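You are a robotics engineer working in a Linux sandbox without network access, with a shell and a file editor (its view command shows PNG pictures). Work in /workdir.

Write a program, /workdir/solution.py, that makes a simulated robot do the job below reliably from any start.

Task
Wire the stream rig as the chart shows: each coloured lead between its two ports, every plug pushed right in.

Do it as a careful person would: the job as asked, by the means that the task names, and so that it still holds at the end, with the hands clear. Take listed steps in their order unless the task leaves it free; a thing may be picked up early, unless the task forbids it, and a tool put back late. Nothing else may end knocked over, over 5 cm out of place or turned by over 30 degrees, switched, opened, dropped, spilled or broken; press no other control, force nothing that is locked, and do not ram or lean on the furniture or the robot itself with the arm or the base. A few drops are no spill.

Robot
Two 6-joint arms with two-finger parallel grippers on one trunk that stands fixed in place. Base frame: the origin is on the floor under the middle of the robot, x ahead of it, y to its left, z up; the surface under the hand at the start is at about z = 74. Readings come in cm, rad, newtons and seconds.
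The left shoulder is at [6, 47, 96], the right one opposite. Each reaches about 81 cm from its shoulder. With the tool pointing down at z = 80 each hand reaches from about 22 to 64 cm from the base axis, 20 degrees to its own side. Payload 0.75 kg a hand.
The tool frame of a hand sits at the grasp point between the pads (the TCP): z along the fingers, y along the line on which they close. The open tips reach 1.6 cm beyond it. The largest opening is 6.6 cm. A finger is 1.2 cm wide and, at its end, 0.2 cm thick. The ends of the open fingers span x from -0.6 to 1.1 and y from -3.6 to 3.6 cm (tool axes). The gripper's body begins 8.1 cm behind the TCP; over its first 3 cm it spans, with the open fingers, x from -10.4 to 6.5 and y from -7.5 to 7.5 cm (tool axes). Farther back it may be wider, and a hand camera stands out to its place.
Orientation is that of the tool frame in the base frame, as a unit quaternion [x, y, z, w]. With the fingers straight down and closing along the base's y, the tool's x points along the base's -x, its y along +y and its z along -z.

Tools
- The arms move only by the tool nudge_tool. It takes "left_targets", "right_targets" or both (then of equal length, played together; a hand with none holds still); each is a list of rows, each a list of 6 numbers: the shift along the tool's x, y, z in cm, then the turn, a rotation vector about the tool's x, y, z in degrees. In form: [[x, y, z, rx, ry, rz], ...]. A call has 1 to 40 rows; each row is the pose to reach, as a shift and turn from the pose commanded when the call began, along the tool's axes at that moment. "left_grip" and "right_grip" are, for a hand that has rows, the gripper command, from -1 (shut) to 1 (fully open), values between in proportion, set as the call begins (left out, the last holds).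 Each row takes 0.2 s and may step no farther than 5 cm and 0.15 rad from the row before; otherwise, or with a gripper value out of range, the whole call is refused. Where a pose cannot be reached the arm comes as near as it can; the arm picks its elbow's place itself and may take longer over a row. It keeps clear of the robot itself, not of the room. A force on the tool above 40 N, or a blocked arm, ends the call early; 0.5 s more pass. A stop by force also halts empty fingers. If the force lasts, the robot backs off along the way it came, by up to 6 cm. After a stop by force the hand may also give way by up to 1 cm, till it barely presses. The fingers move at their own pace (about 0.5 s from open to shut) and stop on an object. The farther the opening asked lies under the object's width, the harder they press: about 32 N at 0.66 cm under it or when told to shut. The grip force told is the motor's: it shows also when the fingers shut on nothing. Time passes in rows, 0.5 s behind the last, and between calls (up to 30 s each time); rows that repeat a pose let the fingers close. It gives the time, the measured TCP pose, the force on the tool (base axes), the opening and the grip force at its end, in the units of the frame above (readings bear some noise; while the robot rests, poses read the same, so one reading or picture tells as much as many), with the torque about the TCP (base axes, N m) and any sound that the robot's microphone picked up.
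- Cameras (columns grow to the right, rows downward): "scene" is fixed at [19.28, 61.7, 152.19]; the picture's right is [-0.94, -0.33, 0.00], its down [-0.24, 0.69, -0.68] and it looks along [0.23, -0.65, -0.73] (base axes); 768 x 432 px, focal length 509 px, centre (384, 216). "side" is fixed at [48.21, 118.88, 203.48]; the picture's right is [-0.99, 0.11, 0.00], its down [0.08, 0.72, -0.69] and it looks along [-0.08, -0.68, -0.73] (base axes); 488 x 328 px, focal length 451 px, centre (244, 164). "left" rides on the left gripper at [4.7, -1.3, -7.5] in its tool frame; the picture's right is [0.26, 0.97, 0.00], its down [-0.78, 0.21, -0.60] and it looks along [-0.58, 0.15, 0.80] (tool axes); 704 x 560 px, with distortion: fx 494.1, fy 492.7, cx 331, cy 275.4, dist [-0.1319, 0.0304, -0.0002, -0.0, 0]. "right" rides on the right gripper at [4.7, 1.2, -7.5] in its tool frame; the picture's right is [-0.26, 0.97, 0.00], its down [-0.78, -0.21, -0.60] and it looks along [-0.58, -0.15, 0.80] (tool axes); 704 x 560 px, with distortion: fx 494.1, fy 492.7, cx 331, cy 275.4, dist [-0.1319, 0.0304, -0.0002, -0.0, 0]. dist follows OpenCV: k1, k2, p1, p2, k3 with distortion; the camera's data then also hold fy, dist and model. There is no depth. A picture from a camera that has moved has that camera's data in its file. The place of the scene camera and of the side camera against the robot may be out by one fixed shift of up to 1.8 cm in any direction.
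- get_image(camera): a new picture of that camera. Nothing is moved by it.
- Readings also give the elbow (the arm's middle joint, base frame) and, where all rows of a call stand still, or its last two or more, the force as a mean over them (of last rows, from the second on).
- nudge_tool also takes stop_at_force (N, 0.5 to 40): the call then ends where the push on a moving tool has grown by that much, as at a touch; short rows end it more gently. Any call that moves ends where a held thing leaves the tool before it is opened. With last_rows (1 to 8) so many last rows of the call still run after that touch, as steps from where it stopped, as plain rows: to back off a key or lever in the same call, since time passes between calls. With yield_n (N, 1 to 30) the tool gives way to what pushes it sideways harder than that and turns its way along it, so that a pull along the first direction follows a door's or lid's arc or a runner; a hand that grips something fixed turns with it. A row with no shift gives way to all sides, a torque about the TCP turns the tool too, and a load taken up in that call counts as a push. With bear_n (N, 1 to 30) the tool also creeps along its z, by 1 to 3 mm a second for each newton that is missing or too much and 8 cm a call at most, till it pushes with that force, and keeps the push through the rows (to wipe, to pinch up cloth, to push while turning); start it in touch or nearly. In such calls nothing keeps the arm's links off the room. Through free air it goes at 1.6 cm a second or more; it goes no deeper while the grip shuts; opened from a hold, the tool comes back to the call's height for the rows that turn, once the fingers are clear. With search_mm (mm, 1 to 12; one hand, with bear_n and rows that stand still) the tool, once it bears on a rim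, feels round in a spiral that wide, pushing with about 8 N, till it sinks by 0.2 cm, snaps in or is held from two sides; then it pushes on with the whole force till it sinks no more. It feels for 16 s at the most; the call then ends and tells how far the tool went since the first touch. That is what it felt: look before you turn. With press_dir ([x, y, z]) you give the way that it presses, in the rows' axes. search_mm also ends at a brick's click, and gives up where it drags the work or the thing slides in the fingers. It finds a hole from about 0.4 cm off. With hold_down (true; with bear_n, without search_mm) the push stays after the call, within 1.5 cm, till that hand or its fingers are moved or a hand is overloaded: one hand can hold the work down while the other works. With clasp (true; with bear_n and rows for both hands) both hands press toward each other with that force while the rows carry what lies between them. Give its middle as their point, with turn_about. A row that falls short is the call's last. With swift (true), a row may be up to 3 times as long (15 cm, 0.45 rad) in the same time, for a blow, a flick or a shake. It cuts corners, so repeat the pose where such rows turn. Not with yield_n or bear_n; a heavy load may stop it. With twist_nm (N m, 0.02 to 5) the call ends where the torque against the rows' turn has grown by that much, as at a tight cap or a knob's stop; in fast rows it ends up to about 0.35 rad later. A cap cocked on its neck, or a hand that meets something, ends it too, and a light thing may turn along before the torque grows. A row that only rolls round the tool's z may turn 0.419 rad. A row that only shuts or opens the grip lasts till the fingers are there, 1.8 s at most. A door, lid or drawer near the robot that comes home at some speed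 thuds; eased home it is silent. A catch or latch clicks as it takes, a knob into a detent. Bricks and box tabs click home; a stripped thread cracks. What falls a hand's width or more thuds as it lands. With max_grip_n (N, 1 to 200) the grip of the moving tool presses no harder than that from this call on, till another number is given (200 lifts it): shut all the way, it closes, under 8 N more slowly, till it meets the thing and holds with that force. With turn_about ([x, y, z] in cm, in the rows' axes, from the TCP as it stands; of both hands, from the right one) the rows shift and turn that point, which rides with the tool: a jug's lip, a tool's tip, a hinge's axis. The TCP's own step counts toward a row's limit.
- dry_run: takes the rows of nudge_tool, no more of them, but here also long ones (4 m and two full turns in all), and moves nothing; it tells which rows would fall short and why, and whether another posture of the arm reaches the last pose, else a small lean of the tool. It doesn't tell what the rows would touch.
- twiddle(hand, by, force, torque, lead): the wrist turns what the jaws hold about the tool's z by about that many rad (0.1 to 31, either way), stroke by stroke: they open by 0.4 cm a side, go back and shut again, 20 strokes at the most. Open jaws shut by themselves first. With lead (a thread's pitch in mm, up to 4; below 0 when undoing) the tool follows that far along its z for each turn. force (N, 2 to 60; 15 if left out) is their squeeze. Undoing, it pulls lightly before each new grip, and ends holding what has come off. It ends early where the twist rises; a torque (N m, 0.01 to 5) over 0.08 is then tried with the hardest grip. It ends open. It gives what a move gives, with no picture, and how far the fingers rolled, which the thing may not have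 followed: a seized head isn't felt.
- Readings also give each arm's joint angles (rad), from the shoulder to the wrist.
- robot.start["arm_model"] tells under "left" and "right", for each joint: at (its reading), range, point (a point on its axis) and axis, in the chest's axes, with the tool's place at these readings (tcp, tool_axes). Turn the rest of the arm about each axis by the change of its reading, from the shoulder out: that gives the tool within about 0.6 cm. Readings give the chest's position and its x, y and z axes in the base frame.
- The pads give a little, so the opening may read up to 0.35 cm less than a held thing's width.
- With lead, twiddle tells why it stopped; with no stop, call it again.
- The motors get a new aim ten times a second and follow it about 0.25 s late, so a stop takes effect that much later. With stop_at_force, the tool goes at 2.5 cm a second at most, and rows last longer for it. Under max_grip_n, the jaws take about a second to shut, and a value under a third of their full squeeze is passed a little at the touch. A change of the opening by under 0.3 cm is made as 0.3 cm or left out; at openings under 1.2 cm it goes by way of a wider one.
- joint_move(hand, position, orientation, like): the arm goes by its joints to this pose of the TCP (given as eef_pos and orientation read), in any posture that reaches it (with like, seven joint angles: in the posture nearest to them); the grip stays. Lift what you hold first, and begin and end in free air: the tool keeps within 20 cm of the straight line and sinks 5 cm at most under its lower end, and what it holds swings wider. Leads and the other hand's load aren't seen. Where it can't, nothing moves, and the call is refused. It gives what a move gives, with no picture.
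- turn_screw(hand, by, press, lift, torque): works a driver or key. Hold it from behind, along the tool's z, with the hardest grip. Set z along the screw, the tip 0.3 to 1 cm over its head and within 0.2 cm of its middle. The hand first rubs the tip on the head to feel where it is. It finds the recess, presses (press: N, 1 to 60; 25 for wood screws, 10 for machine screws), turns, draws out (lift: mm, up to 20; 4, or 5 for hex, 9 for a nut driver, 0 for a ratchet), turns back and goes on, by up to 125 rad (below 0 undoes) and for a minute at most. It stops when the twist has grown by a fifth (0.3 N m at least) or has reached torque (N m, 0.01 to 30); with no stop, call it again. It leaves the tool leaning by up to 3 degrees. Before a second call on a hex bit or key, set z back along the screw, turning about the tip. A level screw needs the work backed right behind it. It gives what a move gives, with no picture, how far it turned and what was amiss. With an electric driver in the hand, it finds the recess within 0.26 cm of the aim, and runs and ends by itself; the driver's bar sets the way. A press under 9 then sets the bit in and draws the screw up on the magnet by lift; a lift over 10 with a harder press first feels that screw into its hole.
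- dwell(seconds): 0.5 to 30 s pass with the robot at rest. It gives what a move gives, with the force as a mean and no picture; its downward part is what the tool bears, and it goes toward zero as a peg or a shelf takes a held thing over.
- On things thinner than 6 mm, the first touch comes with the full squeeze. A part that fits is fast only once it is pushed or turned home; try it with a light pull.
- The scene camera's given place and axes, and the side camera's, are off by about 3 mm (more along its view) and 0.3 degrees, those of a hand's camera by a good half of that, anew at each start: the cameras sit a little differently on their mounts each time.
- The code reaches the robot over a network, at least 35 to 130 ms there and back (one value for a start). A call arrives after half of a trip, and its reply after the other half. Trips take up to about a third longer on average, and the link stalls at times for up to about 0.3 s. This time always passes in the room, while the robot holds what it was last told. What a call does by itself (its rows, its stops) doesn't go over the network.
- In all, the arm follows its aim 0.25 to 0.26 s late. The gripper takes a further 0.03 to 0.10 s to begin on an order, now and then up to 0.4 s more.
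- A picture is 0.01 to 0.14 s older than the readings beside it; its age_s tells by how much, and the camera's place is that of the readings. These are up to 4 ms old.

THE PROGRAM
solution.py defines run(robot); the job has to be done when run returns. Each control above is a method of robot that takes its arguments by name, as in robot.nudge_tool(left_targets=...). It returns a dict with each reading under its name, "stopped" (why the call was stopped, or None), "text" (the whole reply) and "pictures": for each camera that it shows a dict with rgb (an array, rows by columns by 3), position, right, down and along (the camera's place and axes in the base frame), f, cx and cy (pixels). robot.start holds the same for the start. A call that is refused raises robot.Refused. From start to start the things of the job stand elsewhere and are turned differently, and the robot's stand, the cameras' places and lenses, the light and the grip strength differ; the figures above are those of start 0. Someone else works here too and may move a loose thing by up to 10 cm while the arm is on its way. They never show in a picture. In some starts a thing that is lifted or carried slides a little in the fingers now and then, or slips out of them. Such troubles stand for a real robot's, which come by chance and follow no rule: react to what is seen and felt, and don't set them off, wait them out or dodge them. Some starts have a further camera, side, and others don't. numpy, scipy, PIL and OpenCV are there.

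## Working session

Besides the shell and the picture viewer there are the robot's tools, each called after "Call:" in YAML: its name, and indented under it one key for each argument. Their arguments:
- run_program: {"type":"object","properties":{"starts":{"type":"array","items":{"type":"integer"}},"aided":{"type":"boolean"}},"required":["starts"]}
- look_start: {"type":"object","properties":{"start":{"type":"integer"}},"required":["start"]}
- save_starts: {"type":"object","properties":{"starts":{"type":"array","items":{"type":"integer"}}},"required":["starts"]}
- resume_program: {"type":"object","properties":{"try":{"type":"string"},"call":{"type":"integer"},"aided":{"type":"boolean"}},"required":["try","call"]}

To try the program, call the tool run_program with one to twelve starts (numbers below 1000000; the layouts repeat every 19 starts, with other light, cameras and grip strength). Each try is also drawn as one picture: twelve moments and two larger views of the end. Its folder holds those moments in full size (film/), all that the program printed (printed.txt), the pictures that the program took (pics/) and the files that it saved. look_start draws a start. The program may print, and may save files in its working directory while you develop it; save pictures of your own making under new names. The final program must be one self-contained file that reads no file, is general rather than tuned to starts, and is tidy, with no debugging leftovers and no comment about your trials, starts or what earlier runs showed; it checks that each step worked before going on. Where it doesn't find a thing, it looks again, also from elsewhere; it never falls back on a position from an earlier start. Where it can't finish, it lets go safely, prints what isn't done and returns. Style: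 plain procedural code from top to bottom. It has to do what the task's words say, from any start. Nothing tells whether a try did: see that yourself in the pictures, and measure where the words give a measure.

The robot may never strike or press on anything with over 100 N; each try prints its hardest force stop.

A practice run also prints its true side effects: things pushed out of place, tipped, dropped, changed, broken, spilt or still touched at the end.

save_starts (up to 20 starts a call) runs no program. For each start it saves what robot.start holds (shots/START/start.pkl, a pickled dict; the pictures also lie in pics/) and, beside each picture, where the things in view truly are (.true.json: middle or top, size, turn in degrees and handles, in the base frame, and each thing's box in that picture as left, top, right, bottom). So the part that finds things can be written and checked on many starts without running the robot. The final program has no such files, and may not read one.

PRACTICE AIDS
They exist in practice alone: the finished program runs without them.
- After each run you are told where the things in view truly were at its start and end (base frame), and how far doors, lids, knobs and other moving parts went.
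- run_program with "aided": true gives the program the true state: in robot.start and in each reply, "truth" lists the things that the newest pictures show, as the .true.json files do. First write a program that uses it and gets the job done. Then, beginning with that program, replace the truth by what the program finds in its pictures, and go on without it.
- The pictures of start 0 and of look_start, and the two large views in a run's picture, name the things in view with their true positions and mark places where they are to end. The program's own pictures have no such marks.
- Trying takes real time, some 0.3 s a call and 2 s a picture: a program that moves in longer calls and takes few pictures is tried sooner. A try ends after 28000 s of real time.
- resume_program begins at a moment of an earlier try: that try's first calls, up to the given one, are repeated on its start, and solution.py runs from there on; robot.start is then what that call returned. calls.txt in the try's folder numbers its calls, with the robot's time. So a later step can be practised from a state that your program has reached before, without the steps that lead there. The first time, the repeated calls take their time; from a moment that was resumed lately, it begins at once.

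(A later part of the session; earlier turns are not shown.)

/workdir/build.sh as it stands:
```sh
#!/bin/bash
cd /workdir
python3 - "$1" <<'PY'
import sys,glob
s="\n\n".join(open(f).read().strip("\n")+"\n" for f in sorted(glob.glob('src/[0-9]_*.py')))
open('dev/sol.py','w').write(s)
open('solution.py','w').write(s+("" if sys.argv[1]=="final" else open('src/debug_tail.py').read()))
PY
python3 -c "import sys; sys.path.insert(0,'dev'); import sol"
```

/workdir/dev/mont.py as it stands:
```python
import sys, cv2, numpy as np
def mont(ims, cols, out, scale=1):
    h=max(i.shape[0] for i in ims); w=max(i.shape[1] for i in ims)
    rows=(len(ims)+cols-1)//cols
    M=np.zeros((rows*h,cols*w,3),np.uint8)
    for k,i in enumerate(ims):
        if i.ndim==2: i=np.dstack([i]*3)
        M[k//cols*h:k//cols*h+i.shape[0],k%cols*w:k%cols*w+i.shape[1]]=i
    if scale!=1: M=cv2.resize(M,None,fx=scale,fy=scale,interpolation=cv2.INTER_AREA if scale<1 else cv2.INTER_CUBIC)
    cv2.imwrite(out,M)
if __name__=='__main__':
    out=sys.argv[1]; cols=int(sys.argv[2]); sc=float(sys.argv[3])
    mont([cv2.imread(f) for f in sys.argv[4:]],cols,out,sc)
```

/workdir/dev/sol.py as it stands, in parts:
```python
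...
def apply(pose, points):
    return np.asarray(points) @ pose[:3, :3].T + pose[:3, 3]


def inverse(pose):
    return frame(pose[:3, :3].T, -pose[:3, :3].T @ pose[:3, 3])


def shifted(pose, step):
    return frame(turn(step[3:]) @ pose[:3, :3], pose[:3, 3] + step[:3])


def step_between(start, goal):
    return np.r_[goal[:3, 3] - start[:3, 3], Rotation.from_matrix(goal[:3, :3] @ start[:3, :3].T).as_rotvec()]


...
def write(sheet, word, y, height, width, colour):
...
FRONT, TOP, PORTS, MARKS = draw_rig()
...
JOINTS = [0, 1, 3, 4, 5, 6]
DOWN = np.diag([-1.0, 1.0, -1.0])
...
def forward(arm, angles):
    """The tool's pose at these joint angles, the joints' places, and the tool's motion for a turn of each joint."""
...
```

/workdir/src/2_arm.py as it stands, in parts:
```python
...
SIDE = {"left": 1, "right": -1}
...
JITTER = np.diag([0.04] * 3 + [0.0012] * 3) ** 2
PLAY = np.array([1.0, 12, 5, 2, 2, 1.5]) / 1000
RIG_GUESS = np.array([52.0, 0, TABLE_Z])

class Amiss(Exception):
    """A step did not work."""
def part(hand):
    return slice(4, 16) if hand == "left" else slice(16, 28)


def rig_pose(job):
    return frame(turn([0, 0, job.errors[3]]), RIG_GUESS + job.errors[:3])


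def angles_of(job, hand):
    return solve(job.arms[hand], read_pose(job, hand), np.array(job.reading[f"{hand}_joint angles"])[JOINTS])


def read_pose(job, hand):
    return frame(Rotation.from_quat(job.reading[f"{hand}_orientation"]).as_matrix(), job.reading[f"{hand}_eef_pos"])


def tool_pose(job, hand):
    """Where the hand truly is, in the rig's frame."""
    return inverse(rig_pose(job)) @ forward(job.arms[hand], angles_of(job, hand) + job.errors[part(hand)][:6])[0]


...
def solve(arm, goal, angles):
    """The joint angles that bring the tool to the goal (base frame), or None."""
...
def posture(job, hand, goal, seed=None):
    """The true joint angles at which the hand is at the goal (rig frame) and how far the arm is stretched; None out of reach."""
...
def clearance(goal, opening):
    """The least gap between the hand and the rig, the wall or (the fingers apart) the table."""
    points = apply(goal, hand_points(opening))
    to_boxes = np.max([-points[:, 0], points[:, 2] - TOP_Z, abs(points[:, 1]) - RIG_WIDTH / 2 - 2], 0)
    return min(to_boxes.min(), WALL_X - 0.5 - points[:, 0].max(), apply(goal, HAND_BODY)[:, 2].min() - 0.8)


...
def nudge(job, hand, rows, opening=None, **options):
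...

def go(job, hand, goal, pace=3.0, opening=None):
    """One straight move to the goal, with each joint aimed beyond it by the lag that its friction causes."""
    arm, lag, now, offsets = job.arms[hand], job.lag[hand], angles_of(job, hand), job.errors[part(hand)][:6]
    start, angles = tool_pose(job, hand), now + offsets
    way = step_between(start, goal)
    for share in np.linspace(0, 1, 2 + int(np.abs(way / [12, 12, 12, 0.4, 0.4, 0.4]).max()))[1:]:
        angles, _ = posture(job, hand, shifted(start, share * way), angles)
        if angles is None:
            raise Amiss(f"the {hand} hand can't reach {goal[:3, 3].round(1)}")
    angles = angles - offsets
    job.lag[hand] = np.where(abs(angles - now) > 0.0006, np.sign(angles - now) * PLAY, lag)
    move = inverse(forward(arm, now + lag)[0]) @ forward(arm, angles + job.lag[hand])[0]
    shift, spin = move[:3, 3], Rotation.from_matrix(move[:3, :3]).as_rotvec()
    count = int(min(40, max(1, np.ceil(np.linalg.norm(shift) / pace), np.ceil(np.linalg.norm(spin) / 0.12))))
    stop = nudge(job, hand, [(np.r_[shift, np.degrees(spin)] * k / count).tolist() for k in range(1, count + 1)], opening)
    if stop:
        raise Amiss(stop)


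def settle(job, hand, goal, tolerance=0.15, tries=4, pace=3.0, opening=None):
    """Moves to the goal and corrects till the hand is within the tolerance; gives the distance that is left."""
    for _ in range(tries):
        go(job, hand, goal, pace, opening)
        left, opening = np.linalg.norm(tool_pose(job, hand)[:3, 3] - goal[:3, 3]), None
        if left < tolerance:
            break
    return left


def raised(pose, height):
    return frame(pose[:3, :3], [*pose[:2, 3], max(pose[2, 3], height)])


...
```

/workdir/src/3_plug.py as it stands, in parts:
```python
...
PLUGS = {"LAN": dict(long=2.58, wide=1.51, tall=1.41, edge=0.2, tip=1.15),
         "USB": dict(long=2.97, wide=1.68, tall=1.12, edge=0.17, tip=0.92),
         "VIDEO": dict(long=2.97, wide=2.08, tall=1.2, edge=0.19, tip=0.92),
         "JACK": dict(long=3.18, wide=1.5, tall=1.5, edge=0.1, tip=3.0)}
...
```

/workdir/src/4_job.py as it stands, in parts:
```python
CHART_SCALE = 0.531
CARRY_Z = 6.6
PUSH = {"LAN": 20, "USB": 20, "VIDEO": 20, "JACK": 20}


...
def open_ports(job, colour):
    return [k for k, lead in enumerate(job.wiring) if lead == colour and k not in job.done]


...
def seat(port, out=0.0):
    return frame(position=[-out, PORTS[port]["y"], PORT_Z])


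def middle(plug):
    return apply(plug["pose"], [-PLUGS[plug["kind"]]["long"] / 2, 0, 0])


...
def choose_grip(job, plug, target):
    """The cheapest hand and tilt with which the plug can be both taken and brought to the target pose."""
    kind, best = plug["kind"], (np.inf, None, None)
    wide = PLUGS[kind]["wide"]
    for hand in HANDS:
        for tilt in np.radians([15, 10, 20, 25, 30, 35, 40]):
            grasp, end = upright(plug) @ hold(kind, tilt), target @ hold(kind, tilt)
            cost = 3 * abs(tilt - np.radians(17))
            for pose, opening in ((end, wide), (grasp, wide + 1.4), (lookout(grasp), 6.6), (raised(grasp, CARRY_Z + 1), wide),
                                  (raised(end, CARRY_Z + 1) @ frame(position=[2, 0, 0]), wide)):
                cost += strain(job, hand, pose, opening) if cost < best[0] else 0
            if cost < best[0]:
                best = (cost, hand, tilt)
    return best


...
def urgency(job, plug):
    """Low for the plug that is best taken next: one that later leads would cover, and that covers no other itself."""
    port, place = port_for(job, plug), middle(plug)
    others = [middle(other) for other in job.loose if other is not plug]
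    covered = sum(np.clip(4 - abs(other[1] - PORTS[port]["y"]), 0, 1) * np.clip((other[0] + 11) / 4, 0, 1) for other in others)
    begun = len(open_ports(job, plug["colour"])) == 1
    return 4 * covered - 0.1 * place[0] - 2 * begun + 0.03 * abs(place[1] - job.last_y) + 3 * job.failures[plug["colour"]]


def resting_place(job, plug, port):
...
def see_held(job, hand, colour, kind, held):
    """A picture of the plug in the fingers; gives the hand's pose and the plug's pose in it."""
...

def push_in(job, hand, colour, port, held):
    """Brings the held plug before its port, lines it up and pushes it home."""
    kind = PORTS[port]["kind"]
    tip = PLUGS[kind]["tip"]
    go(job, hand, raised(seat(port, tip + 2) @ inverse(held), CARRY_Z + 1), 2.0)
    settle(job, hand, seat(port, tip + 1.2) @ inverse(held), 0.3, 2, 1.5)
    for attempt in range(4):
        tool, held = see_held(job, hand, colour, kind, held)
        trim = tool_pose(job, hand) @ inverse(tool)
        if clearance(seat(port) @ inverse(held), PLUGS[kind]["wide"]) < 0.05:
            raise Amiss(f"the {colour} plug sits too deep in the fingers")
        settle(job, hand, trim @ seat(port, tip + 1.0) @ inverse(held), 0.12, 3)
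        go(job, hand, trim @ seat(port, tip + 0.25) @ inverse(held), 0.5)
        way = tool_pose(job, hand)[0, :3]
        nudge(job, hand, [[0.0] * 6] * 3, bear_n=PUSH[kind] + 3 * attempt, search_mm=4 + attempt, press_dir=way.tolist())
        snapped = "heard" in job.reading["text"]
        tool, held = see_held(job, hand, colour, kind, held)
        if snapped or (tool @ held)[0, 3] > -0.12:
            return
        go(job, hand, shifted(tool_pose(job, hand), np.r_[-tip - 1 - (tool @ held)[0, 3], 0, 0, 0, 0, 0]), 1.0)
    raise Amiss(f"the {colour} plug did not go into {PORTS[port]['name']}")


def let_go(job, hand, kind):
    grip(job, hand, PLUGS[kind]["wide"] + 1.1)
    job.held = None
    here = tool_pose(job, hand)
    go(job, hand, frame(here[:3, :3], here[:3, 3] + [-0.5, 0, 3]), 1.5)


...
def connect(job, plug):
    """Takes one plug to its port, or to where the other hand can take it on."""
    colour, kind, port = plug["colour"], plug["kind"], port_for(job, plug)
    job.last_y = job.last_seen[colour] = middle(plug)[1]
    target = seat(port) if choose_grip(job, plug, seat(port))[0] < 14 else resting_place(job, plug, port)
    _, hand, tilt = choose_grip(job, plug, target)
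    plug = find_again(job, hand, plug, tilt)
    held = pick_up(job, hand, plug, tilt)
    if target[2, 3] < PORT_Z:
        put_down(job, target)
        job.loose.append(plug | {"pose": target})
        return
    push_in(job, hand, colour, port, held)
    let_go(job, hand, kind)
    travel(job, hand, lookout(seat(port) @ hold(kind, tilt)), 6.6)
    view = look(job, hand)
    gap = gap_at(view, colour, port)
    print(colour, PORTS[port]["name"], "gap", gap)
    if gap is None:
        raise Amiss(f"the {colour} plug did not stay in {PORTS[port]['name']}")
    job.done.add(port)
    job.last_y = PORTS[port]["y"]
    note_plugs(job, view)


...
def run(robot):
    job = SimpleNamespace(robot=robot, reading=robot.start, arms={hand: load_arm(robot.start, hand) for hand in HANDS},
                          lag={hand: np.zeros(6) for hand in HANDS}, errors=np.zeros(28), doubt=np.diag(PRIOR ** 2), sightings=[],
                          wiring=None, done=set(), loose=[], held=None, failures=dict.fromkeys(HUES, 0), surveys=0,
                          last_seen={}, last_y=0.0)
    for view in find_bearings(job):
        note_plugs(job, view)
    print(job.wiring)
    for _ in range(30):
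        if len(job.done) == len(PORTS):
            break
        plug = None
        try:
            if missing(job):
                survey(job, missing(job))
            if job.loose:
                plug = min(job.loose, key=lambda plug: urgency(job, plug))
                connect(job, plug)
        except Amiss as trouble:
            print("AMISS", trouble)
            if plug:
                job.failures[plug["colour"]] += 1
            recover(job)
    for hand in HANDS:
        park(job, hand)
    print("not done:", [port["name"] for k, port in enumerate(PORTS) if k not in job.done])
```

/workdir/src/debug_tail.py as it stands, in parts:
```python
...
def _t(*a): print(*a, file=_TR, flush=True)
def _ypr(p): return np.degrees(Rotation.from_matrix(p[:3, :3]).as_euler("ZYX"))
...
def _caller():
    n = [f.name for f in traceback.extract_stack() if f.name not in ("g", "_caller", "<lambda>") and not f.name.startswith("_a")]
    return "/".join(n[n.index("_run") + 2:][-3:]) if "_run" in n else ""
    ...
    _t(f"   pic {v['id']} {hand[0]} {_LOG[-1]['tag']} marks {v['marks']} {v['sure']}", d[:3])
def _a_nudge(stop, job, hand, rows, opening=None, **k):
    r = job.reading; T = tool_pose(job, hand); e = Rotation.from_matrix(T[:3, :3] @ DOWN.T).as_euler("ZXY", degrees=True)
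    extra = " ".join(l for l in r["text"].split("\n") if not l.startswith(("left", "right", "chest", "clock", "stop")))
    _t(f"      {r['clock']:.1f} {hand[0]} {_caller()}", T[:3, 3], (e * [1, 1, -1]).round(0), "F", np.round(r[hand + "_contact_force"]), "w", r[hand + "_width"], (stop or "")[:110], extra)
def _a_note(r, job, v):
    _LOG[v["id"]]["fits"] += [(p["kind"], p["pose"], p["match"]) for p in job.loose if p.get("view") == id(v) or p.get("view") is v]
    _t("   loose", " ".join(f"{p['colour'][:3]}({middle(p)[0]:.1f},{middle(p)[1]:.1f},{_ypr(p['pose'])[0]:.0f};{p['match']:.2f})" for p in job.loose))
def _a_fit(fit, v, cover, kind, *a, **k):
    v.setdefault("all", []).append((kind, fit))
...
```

View /workdir/view/b.png

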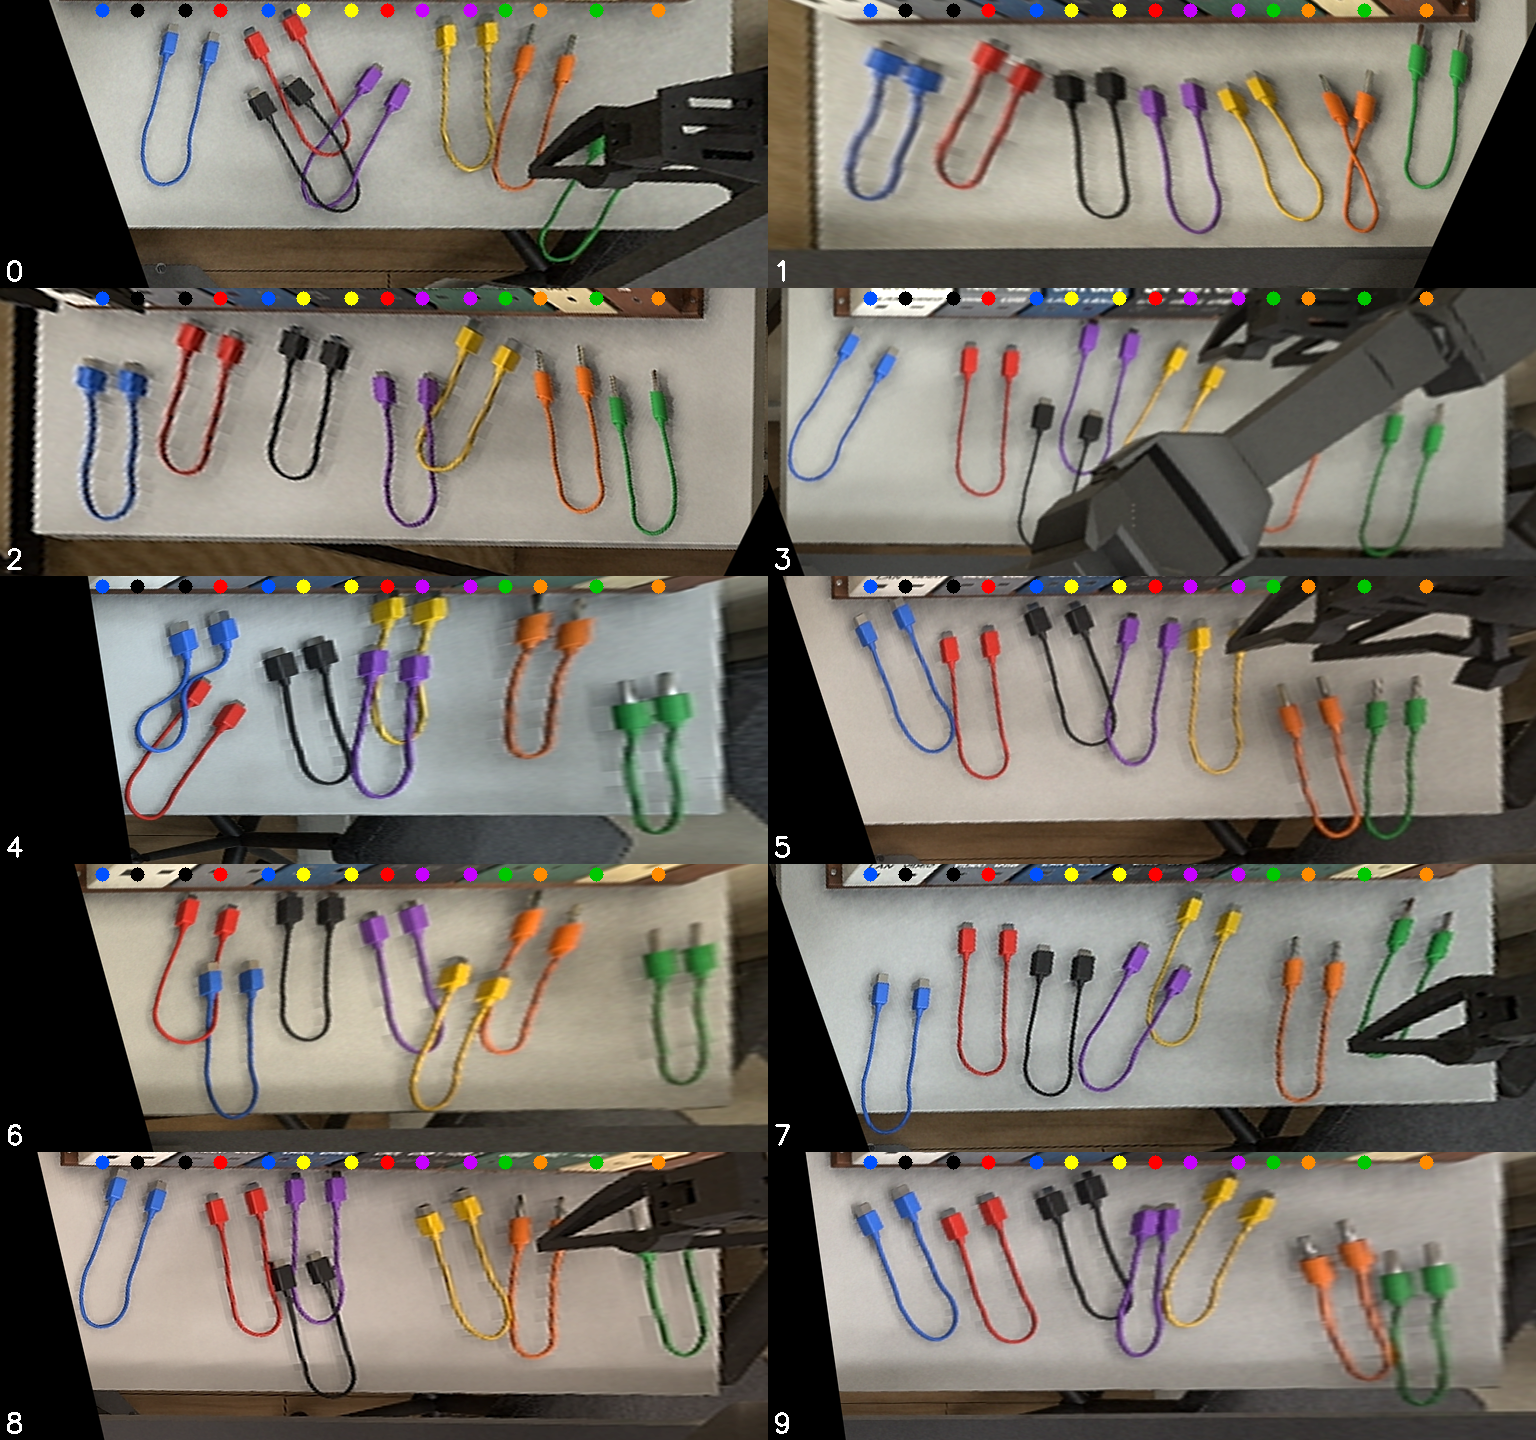

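View /workdir/view/a.png

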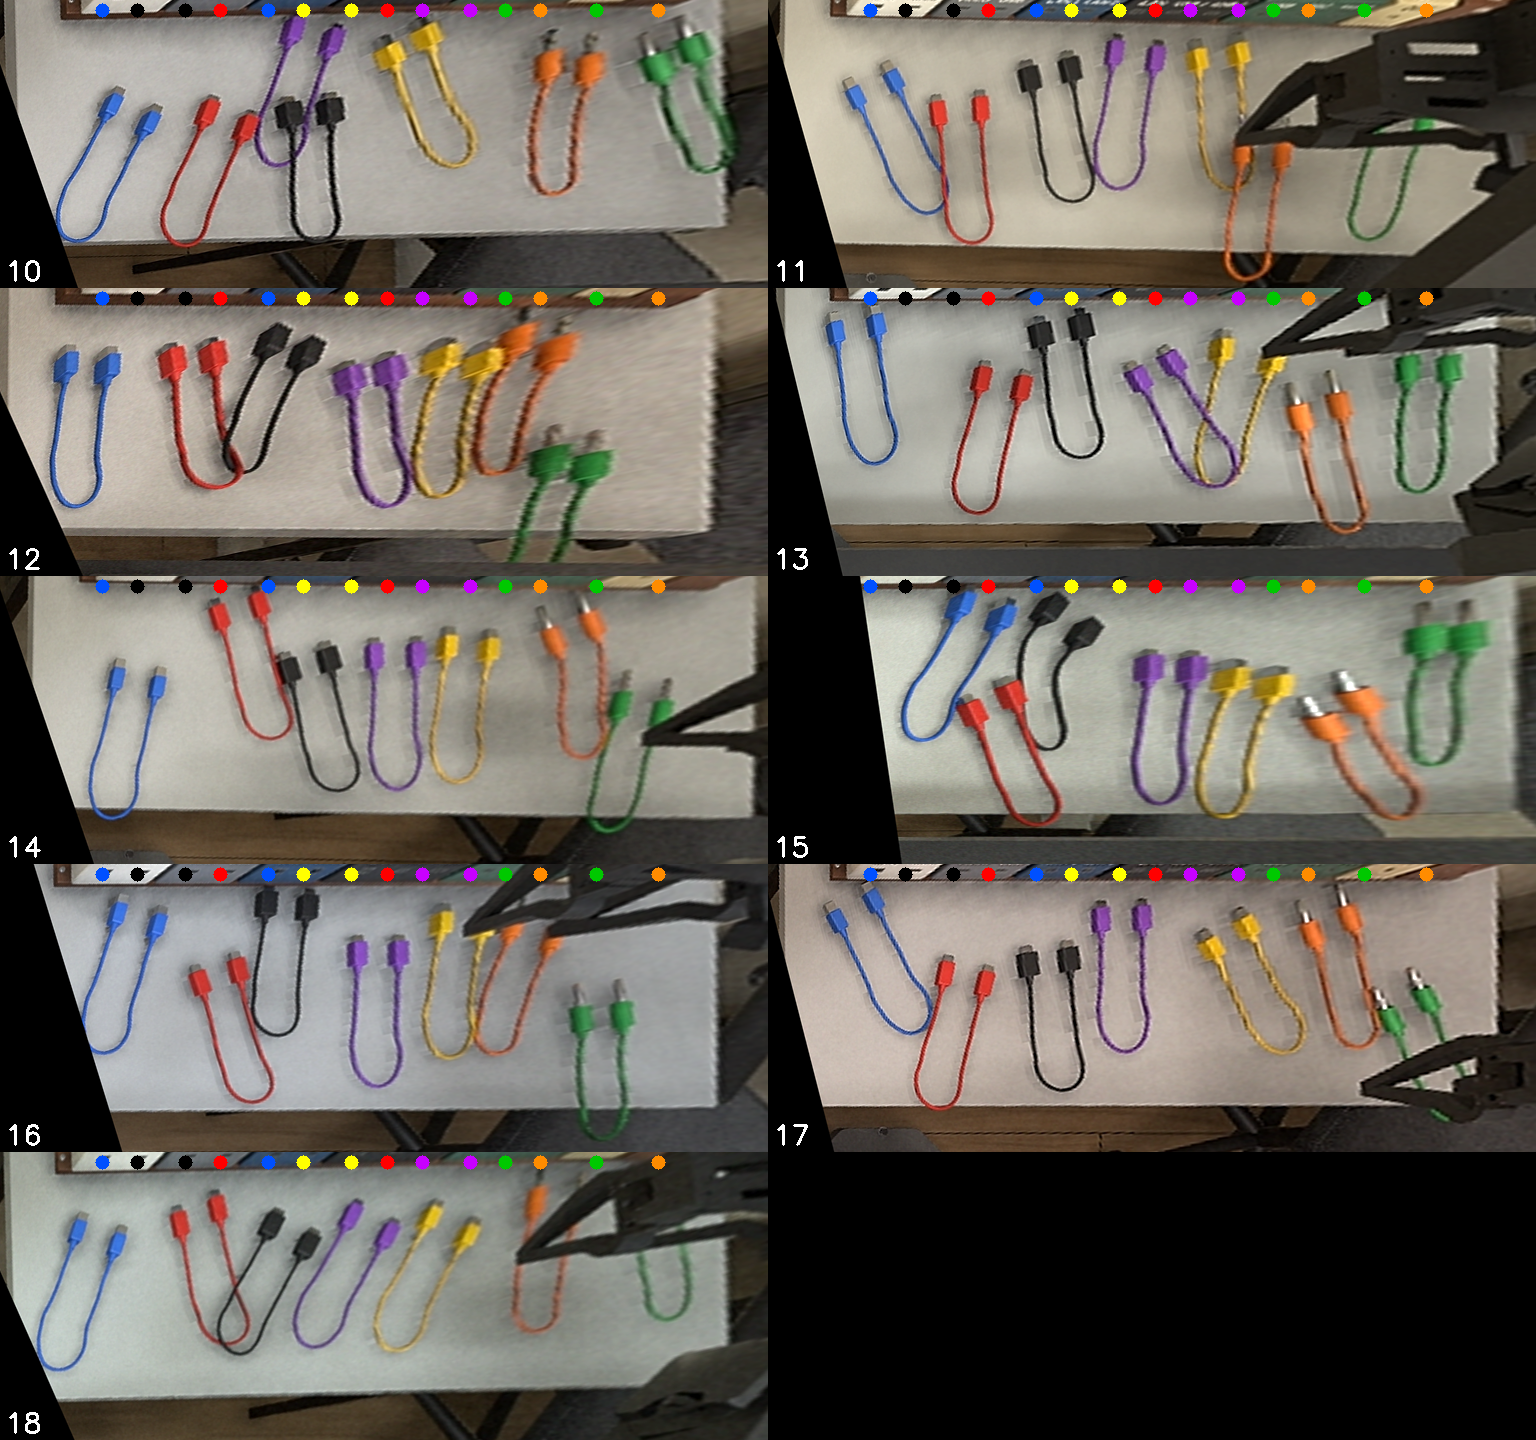

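```bash
cd /workdir; python3 - <<'EOF'
import re
p='src/2_arm.py'; s=open(p).read()
s=s.replace("PLAY = np.array([1.0, 12, 5, 2, 2, 1.5]) / 1000\n","PLAY = np.array([3.2, 12.5, 6.5, 2, 2.5, 2.5]) / 1000\nSTIFFNESS = np.array([80, 350, 300, 50, 120, 50]) * 100\n")
s=s.replace('''    return solve(job.arms[hand], read_pose(job, hand), np.array(job.reading[f"{hand}_joint angles"])[JOINTS])
''','''    angles = np.array(job.reading[f"{hand}_joint angles"])[JOINTS]
    finer = solve(job.arms[hand], read_pose(job, hand), angles)
    return angles if finer is None or abs(finer - angles).max() > 0.1 else finer
''')
a=s.index("def go(job"); b=s.index("def settle(")
s=s[:a]+'''def drive(job, hand, aim, pace, opening=None):
    """Moves the joints' command to these angles, along a straight line of the tool."""
    arm = job.arms[hand]
    move = inverse(forward(arm, angles_of(job, hand) + job.lag[hand])[0]) @ forward(arm, aim)[0]
    shift, spin = move[:3, 3], Rotation.from_matrix(move[:3, :3]).as_rotvec()
    count = int(min(40, max(1, np.ceil(np.linalg.norm(shift) / pace), np.ceil(np.linalg.norm(spin) / 0.12))))
    return nudge(job, hand, [(np.r_[shift, np.degrees(spin)] * k / count).tolist() for k in range(1, count + 1)], opening)


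def angles_for(job, hand, goal):
    """The joint readings at which the hand is at the goal, on the way from where it is."""
    offsets, start = job.errors[part(hand)][:6], tool_pose(job, hand)
    angles, way = angles_of(job, hand) + offsets, step_between(start, goal)
    for share in np.linspace(0, 1, 2 + int(np.abs(way / [12, 12, 12, 0.4, 0.4, 0.4]).max()))[1:]:
        angles, _ = posture(job, hand, shifted(start, share * way), angles)
        if angles is None:
            raise Amiss(f"the {hand} hand can't reach {goal[:3, 3].round(1)}")
    return angles - offsets


def go(job, hand, goal, pace=3.0, opening=None):
    """One straight move to the goal, with each joint aimed beyond it by the lag that its friction causes."""
    angles = angles_for(job, hand, goal)
    change = angles - angles_of(job, hand)
    lag = np.where(abs(change) > 0.2 * PLAY, np.sign(change) * PLAY, np.clip(job.lag[hand], -PLAY, PLAY))
    stop = drive(job, hand, angles + lag, pace, opening)
    if stop:
        raise Amiss(stop)
    job.lag[hand] = lag


def press(job, hand, goal, point, force, lag):
    """Aims the soft joints so that, with the hand at the goal, this point of the tool pushes straight at the rig."""
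    angles = angles_for(job, hand, goal)
    tool, _, motion = forward(job.arms[hand], angles)
    push = rig_pose(job)[:3, 0] * force
    aim = angles + lag + motion.T @ np.r_[push, np.cross(tool[:3, :3] @ point, push)] / STIFFNESS
    if not drive(job, hand, aim, 0.35):
        job.lag[hand] = aim - angles_of(job, hand)


'''+s[b:]
open(p,'w').write(s)

p='src/4_job.py'; s=open(p).read()
a=s.index("def push_in("); b=s.index("def let_go(")
s=s[:a]+'''def before_port(hand, port, distance):
    """The plug's pose with its tip this far from the port, on a slant along which no joint has to turn back."""
    slant = 0.12 * max(0, distance - 0.6)
    return shifted(seat(port, PLUGS[PORTS[port]["kind"]]["tip"] + distance), np.r_[0, -SIDE[hand] * slant, slant, 0, 0, 0])


def push_in(job, hand, colour, port, held):
    """Brings the held plug before its port, lines it up and pushes it home."""
    kind = PORTS[port]["kind"]
    tip = PLUGS[kind]["tip"]
    go(job, hand, raised(before_port(hand, port, 4) @ inverse(held), CARRY_Z), 2.0)
    for attempt in range(4):
        go(job, hand, shifted(before_port(hand, port, 3.2) @ inverse(held), np.r_[0, 0, 0.5, 0, 0, 0]), 1.5)
        go(job, hand, before_port(hand, port, 1.7) @ inverse(held), 0.7)
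        tool, held = see_held(job, hand, colour, kind, held)
        trim = tool_pose(job, hand) @ inverse(tool)
        if clearance(seat(port) @ inverse(held), PLUGS[kind]["wide"]) < 0.05:
            raise Amiss(f"the {colour} plug sits too deep in the fingers")
        for distance in (1.0, 0.5, 0.15):
            go(job, hand, trim @ before_port(hand, port, distance) @ inverse(held), 0.35)
        lag = job.lag[hand]
        press(job, hand, trim @ seat(port, tip - 0.45) @ inverse(held), held[:3, 3], 2, lag)
        out = -(inverse(trim) @ tool_pose(job, hand) @ held)[0, 3]
        if out < tip - 0.2:
            for force in (0, 5, 10, 15, 20, 25, 30):
                press(job, hand, trim @ seat(port) @ inverse(held), held[:3, 3], force, lag)
                if "heard" in job.reading["text"]:
                    break
        tool, held = see_held(job, hand, colour, kind, held)
        out = -(tool @ held)[0, 3]
        go(job, hand, tool_pose(job, hand), 0.7)
        if out < 0.12:
            return
        go(job, hand, shifted(tool_pose(job, hand), np.r_[out - tip - 1, 0, 0, 0, 0, 0]), 1.0)
    raise Amiss(f"the {colour} plug did not go into {PORTS[port]['name']}")


'''+s[b:]
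s=s.replace("CARRY_Z = 6.6\nPUSH = {\"LAN\": 20, \"USB\": 20, \"VIDEO\": 20, \"JACK\": 20}\n","CARRY_Z = 13.0\n")
s=s.replace("CARRY_Z + 1","CARRY_Z")
s=s.replace('''    begun = len(open_ports(job, plug["colour"])) == 1
    return 4 * covered''','''    begun = len(open_ports(job, plug["colour"])) == 1
    mates = [middle(other)[1] for other in job.loose if other["colour"] == plug["colour"] and other is not plug]
    crossing = sum((PORTS[port]["y"] - y) * np.sign(place[1] - y) < 3 for y in mates)
    return 50 * crossing + 4 * covered''')
s=s.replace('''    go(job, hand, raised(tool_pose(job, hand), CARRY_Z), 1.5)
    return held''','''    go(job, hand, raised(tool_pose(job, hand), CARRY_Z), 2.0)
    return held''')
s=s.replace('''    print(colour, PORTS[port]["name"], "gap", gap)\n''','').replace('    print(job.wiring)\n','').replace('            print("AMISS", trouble)\n','')
open(p,'w').write(s)

p='src/debug_tail.py'; s=open(p).read()
a=s.index("def _a_nudge"); b=s.index("def _a_note")
s=s[:a]+'''def _a_nudge(stop, job, hand, rows, opening=None, **k):
    r = job.reading; T = tool_pose(job, hand); e = Rotation.from_matrix(T[:3, :3] @ DOWN.T).as_euler("ZXY", degrees=True)
    extra = " ".join(l for l in r["text"].split("\\n") if not l.startswith(("left", "right", "chest", "clock", "stop")))
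    if getattr(job, "held", None) and job.held[0] == hand:
        P = T @ job.held[2]; extra += f" | tip {apply(P, [PLUGS[job.held[1]]['tip'], 0, 0])} {_ypr(P).round(1)}"
    _t(f"      {r['clock']:.1f} {hand[0]} {_caller()}", T[:3, 3], (e * [1, 1, -1]).round(0), "F", np.round(r[hand + "_contact_force"]), "w", r[hand + "_width"], (stop or "")[:80], extra)
'''+s[b:]
s=s.replace('("g", "_caller", "<lambda>")','("g", "_caller", "<lambda>", "drive")')
open(p,'w').write(s)
EOF
./build.sh dbg
```

```text
(no output)
```

Call:
run_program:
  starts: [17,5]

```text
start 17: the program ran to its end; ended at 900 s after 702 calls; force stops 9, the hardest at 41 N; side effects: none; picture: runs/015_start17/film.png
truly, at the start (base frame, cm): blue lead middle [41.1, 33.5, 74.3]; blue plug middle [48.9, 40.8, 74.7], turned -61.0 degrees; blue plug middle [51.4, 36.2, 74.7], turned -61.0 degrees; red lead middle [31.7, 26.9, 74.3]; red plug middle [42.1, 27.0, 74.5], turned -102.0 degrees; red plug middle [40.9, 22.0, 74.5], turned -104.0 degrees; black lead middle [33.8, 12.7, 74.3]; black plug middle [43.2, 16.6, 74.6], turned -83.0 degrees; black plug middle [43.9, 11.4, 74.6], turned -83.0 degrees; purple lead middle [39.0, 4.3, 74.3]; purple plug middle [48.9, 7.3, 74.5], turned -87.0 degrees; purple plug middle [49.2, 2.1, 74.5], turned -87.0 degrees; yellow lead middle [38.2, -13.8, 74.3]; yellow plug middle [45.5, -6.4, 74.7], turned -59.0 degrees; yellow plug middle [48.2, -10.8, 74.7], turned -59.0 degrees; orange lead middle [39.1, -24.6, 74.3]
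truly, at the end (base frame, cm): blue lead middle [47.0, 7.0, 77.8]; blue plug middle [38.1, 11.7, 75.5], turned -35.0 degrees; blue plug middle [52.3, 16.3, 78.0], turned -85.0 degrees; red lead middle [43.6, 12.0, 77.1]; red plug middle [52.2, 22.4, 77.9], turned -89.0 degrees; red plug middle [52.1, 1.8, 78.0], turned -95.0 degrees; black lead middle [43.5, 28.4, 76.8]; black plug middle [52.1, 32.7, 78.0], turned -87.0 degrees; black plug middle [52.2, 26.8, 78.0], turned -90.0 degrees; purple lead middle [40.7, 0.2, 75.9]; purple plug middle [43.3, 3.8, 76.5], turned -157.0 degrees; purple plug middle [52.1, -8.7, 77.9], turned -93.0 degrees; yellow lead middle [42.7, 9.4, 75.9]; yellow plug middle [52.5, 12.1, 78.0], turned -92.0 degrees; yellow plug middle [52.6, 6.0, 78.0], turned -91.0 degrees; orange lead middle [47.2, -24.3, 77.1]
not done: ['MINI PC USB 2', 'PREAMP OUT']
real 979s pics 123

start 5: the program ran to its end; ended at 877 s after 683 calls; force stops 2, the hardest at 40 N; side effects: none; picture: runs/015_start5/film.png
truly, at the start (base frame, cm): blue lead middle [41.1, 30.8, 74.3]; blue plug middle [49.5, 37.4, 74.7], turned -66.0 degrees; blue plug middle [51.6, 32.6, 74.7], turned -66.0 degrees; red lead middle [37.6, 22.8, 74.3]; red plug middle [47.2, 26.8, 74.5], turned -82.0 degrees; red plug middle [47.8, 21.6, 74.5], turned -83.0 degrees; black lead middle [41.2, 10.0, 74.4]; black plug middle [50.6, 15.6, 74.6], turned -70.0 degrees; black plug middle [50.7, 10.3, 74.6], turned -68.0 degrees; purple lead middle [38.9, 3.4, 74.5]; purple plug middle [49.2, 4.2, 74.5], turned -101.0 degrees; purple plug middle [48.5, -1.0, 74.5], turned -99.0 degrees; yellow lead middle [38.0, -7.1, 74.3]; yellow plug middle [48.2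, -4.6, 74.7], turned -91.0 degrees; yellow plug middle [48.1, -9.8, 74.7], turned -91.0 degrees; orange lead middle [29.2, -21.2, 74.3]
truly, at the end (base frame, cm): blue lead middle [43.8, 27.0, 76.0]; blue plug middle [52.6, 37.2, 78.0], turned -90.0 degrees; blue plug middle [52.5, 16.5, 78.0], turned -94.0 degrees; red lead middle [45.5, 15.1, 77.7]; red plug middle [52.1, 22.3, 77.9], turned -87.0 degrees; red plug middle [52.0, 2.1, 78.1], turned -106.0 degrees; black lead middle [45.0, 25.6, 77.7]; black plug middle [52.2, 32.7, 78.0], turned 91.0 degrees; black plug middle [52.2, 26.8, 78.0], turned 90.0 degrees; purple lead middle [42.5, -4.6, 76.2]; purple plug middle [52.2, -2.8, 78.0], turned -91.0 degrees; purple plug middle [52.2, -8.8, 78.0], turned -90.0 degrees; yellow lead middle [44.1, 22.0, 76.0]; yellow plug middle [41.7, 15.0, 75.2], turned -176.0 degrees; yellow plug middle [45.2, 11.5, 74.7], turned -126.0 degrees; orange lead middle [43.7, -24.6, 78.1]
not done: []
real 938s pics 128
```

```bash
cd /workdir; grep -E "^==|^!!|gap " runs/015_start17/trace.txt | cut -c1-150; echo; grep -E "^==|^!!|gap " runs/015_start5/trace.txt | cut -c1-150; python3 - <<'EOF'
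import cv2,glob,sys
sys.path.insert(0,'dev')
from mont import mont
mont([cv2.imread(sorted(glob.glob(f'runs/015_start{s}/film/*'))[-1]) for s in (17,5)],2,'view/a.png',1)
EOF
```

```text
== 27s connect orange [ -4.54 -25.91   0.74] [23.  0. -0.] port 13 -34.3
!! AMISS the orange plug sits too deep in the fingers
== 75s connect yellow [-8.36 -8.48  0.68] [31. -0. -2.] port 5 10.000000000000007
== 93s connect blue [-2.38 34.1   0.69] [28.  0. -2.] port 4 14.400000000000006
   gap blue 4 -0.000651881538216199 at [ 0.   14.4   4.02] ypr [0.8 0.1 0.8] match 1.00 seen 1.00
== 127s connect blue [-4.89 38.71  0.72] [28. -0. -0.] port 0 35.2
!! AMISS the blue plug is not where it was seen
== 132s connect black [-9.74  9.41  0.57] [ 7. -0.  0.] port 2 24.800000000000004
   gap black 2 -0.011492701839344822 at [ 0.01 24.78  4.05] ypr [ 0.1 -0.2 -0. ] match 0.95 seen 1.00
== 163s connect black [-10.4   14.6    0.59] [ 7. -0. -1.] port 1 30.8
   gap black 1 -0.019343350176654433 at [ 0.02 30.81  4.03] ypr [-0.   0.2  0.3] match 0.98 seen 1.00
== 200s connect blue [-8.63 31.42  0.7 ] [46.  1.  2.] port 0 35.2
   gap blue 0 0.05755616155038833 at [-0.06 35.2   4.04] ypr [ 0.3 -0.1  0.3] match 1.00 seen 1.00
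== 232s connect yellow [-11.47   2.14   0.69] [ 3.  0. -1.] port 5 10.000000000000007
   gap yellow 5 0.07971844708033023 at [-0.08 10.    4.04] ypr [ 0.4 -0.1  0.6] match 1.00 seen 1.00
== 265s connect purple [-4.47  0.13  0.56] [3. 1. 0.] port 9 -10.799999999999995
   gap purple 9 0.06676935597305655 at [ -0.07 -10.82   4.04] ypr [-0.1  0.1 -0.2] match 1.00 seen 1.00
== 304s connect purple [-4.64  5.38  0.53] [3. 0. 0.] port 8 -4.799999999999995
!! AMISS the purple plug did not go into MINI PC USB 2
== 380s connect yellow [-12.39  -7.56   0.7 ] [-75.   0.  -0.] port 6 4.000000000000005
   gap yellow 6 -0.021112104132875127 at [0.02 4.01 4.05] ypr [0.2 0.  0.3] match 1.00 seen 1.00
== 434s connect purple [-8.75 -1.29  0.71] [44.  4.  1.] port 8 -4.799999999999995
!! AMISS the right hand can't reach [-7.2  6.9  9.1]
== 439s connect red [-12.76  20.07   0.54] [-13.  -0.   1.] port 7 -0.399999999999995
!! AMISS stopped in row 8 (left hand): the arm was blocked; the commanded pose is now the measured one
== 463s connect green [-16.77 -31.62   0.74] [28.  0. -0.] port 10 -15.199999999999996
   gap green 10 -0.030113464807771984 at [  0.03 -15.21   4.04] ypr [ 0.5  0.  -0. ] match 0.97 seen 1.00
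== 515s connect green [-14.86 -35.48   0.73] [32. -0. -0.] port 12 -26.499999999999993
!! AMISS stopped in row 2 (right hand): the force on the tool passed its limit at 41 N (the readings are from after the stop); the commanded pose is n
== 528s connect green [-14.27 -32.07   0.67] [-69.  -1.  -0.] port 12 -26.499999999999993
!! AMISS stopped in row 2 (right hand): the force on the tool passed its limit at 40 N (the readings are from after the stop); the commanded pose is n
== 534s connect orange [-10.12 -28.25   0.81] [-60.   1.  -0.] port 11 -19.599999999999994
   gap orange 11 -0.04285386672041451 at [  0.04 -19.6    4.05] ypr [-0.  0. -0.] match 1.00 seen 1.00
== 569s connect orange [-12.65 -30.68   0.77] [-59.   0.  -0.] port 13 -34.3
!! AMISS stopped in row 4 (right hand): the force on the tool passed its limit at 40 N (the readings are from after the stop); the commanded pose is n
== 615s connect orange [ -9.05 -35.06   0.74] [-45.   0.  -0.] port 13 -34.3
   gap orange 13 -0.04554924940429746 at [  0.05 -34.31   4.03] ypr [ 0.3  0.1 -0. ] match 0.99 seen 1.00
== 648s connect green [-12.45 -28.59   0.73] [-68.  -0.  -0.] port 12 -26.499999999999993
!! AMISS stopped in row 4 (right hand): the force on the tool passed its limit at 40 N (the readings are from after the stop); the commanded pose is n
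!! AMISS stopped in row 4 (right hand): the force on the tool passed its limit at 40 N (the readings are from after the stop); the commanded pose is n
== 688s connect red [-10.37  16.57   0.54] [ 2. -0.  2.] port 7 -0.399999999999995
   gap red 7 0.016015483899575217 at [-0.02 -0.39  4.05] ypr [-0.1 -0.1  0.4] match 0.79 seen 1.00
== 726s connect red [-9.98 25.04  0.55] [17.  0. -1.] port 3 20.400000000000006
!! AMISS the red plug is not where it was seen
== 731s connect purple [-5.58  8.66  0.83] [53. 15.  1.] port 8 -4.799999999999995
!! AMISS the purple plug did not go into MINI PC USB 2
== 802s connect red [-15.06  12.59   0.56] [64.  0. -0.] port 3 20.400000000000006
   gap red 3 0.05551168012316471 at [-0.06 20.4   4.05] ypr [ 0.6  0.  -0.2] match 1.00 seen 1.00
== 837s connect purple [-9.89 -4.48  0.56] [-14.   1.   1.] port 8 -4.799999999999995
!! AMISS the purple plug is not where it was seen
== 847s connect green [ -5.77 -26.14   0.76] [-28.  -0.  -0.] port 12 -26.499999999999993
!! AMISS the green plug is not where it was seen
== 852s connect green [ -5.48 -25.14   0.76] [-23.  -0.  -0.] port 12 -26.499999999999993
!! AMISS the green plug is not where it was seen
== 858s connect purple [-9.97  2.89  0.66] [-71.   2.  -1.] port 8 -4.799999999999995
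!! AMISS the purple plug is not where it was seen
== 870s connect purple [-9.96  2.84  0.66] [-71.   2.  -1.] port 8 -4.799999999999995
!! AMISS the purple plug is not where it was seen
== 891s connect green [ -5.52 -25.21   0.76] [-23.  -0.   0.] port 12 -26.499999999999993
!! AMISS the green plug is not where it was seen

== 27s connect blue [-4.33 35.28  0.69] [24.  0. -1.] port 0 35.2
   gap blue 0 -0.018563663924680156 at [ 0.02 35.2   4.04] ypr [ 0.3 -0.1  0.9] match 1.00 seen 1.00
== 62s connect blue [-2.25 30.55  0.72] [25.  0.  0.] port 4 14.400000000000006
   gap blue 4 0.09243643620023391 at [-0.09 14.39  4.03] ypr [ 0.5 -0.1  0.6] match 0.85 seen 1.00
== 93s connect black [-3.02 13.59  0.59] [19. -0. -0.] port 1 30.8
!! AMISS the black plug is not where it was seen
== 100s connect orange [-15.73 -18.     0.75] [17.  0. -0.] port 11 -19.599999999999994
   gap orange 11 -0.014674816854789469 at [  0.01 -19.62   4.05] ypr [ 0.4 -0.  -0. ] match 1.00 seen 1.00
== 144s connect orange [ -4.99 -27.74   0.78] [-25.   1.   0.] port 13 -34.3
   gap orange 13 -0.046551921905432184 at [  0.05 -34.31   4.04] ypr [ 0.1  0.1 -0. ] match 0.96 seen 1.00
== 174s connect green [-15.52 -28.87   0.74] [-3. -0. -0.] port 10 -15.199999999999996
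!! AMISS the green plug can't be made out in the fingers
== 204s connect black [-3.04 13.62  0.6 ] [20. -0.  0.] port 1 30.8
!! AMISS the black plug is not where it was seen
== 214s connect purple [-5.15 -2.94  0.55] [-8.  0.  2.] port 9 -10.799999999999995
   gap purple 9 0.041776433775749695 at [ -0.04 -10.79   4.04] ypr [-0.3 -0.2 -0.2] match 1.00 seen 1.00
== 252s connect purple [-4.43  2.16  0.56] [-11.   0.   0.] port 8 -4.799999999999995
!! AMISS the left hand can't reach [-2.5 -4.9  5.3]
== 290s connect red [-5.81 19.67  0.54] [8. 0. 2.] port 7 -0.399999999999995
!! AMISS the red plug did not go into MINI PC USB 1
== 366s connect yellow [-5.7  -6.63  0.68] [ 4. -0.  4.] port 5 10.000000000000007
== 400s connect yellow [-9.88  3.21  0.75] [13.  0.  3.] port 5 10.000000000000007
!! AMISS the yellow plug sits too deep in the fingers
== 429s connect red [-6.73 20.91  0.58] [30.  1. -1.] port 3 20.400000000000006
   gap red 3 0.0013407258565701263 at [-0.   20.4   4.04] ypr [0.  0.2 0.3] match 1.00 seen 1.00
== 460s connect green [-10.66 -15.07   0.75] [-5.  0. -0.] port 10 -15.199999999999996
   gap green 10 -0.02770091175672507 at [  0.03 -15.21   4.05] ypr [ 0.5  0.1 -0. ] match 0.91 seen 1.00
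== 504s connect green [-14.09 -26.21   0.74] [-39.   0.  -0.] port 12 -26.499999999999993
!! AMISS the green plug is not where it was seen
== 510s connect purple [-8.17 -2.75  0.59] [23.  0.  0.] port 8 -4.799999999999995
   gap purple 8 0.07766418429640758 at [-0.08 -4.78  4.05] ypr [-0.6 -0.3  0. ] match 1.00 seen 1.00
== 556s connect red [-9.64  0.81  0.74] [-38.   7.  -2.] port 7 -0.399999999999995
   gap red 7 -0.007452824508971283 at [ 0.01 -0.42  4.05] ypr [-0.3  0.3 -0.2] match 0.99 seen 1.00
== 608s connect yellow [-5.01 10.23  0.69] [12.  0. -1.] port 5 10.000000000000007
   gap yellow 5 -0.021546640958100372 at [ 0.02 10.02  4.04] ypr [ 0.3 -0.1  0.5] match 1.00 seen 1.00
== 655s connect yellow [-14.85  -6.73   0.76] [-67.   2.  -1.] port 6 4.000000000000005
   gap yellow 6 -0.03077925524887197 at [0.03 4.02 4.05] ypr [-0.1  0.   0.1] match 1.00 seen 1.00
== 707s connect green [-13.   -27.16   0.75] [-67.   0.  -0.] port 12 -26.499999999999993
   gap green 12 0.282509676921788 at [ -0.28 -26.5    4.04] ypr [-0.1  0.  -0. ] match 0.98 seen 1.00
== 758s connect black [-10.31   7.57   0.62] [46.  0.  0.] port 2 24.800000000000004
!! AMISS the black plug is not where it was seen
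== 778s connect black [-10.31   7.58   0.61] [47.  0.  0.] port 2 24.800000000000004
   gap black 2 -0.01746758207323919 at [ 0.02 24.81  4.04] ypr [ 0.1 -0.2  0.4] match 1.00 seen 1.00
== 840s connect black [-12.55  -0.99   0.64] [-98.   1.  -1.] port 1 30.8
   gap black 1 0.023723162476299273 at [-0.02 30.77  4.03] ypr [1.2 0.1 0.2] match 0.97 seen 1.00
```

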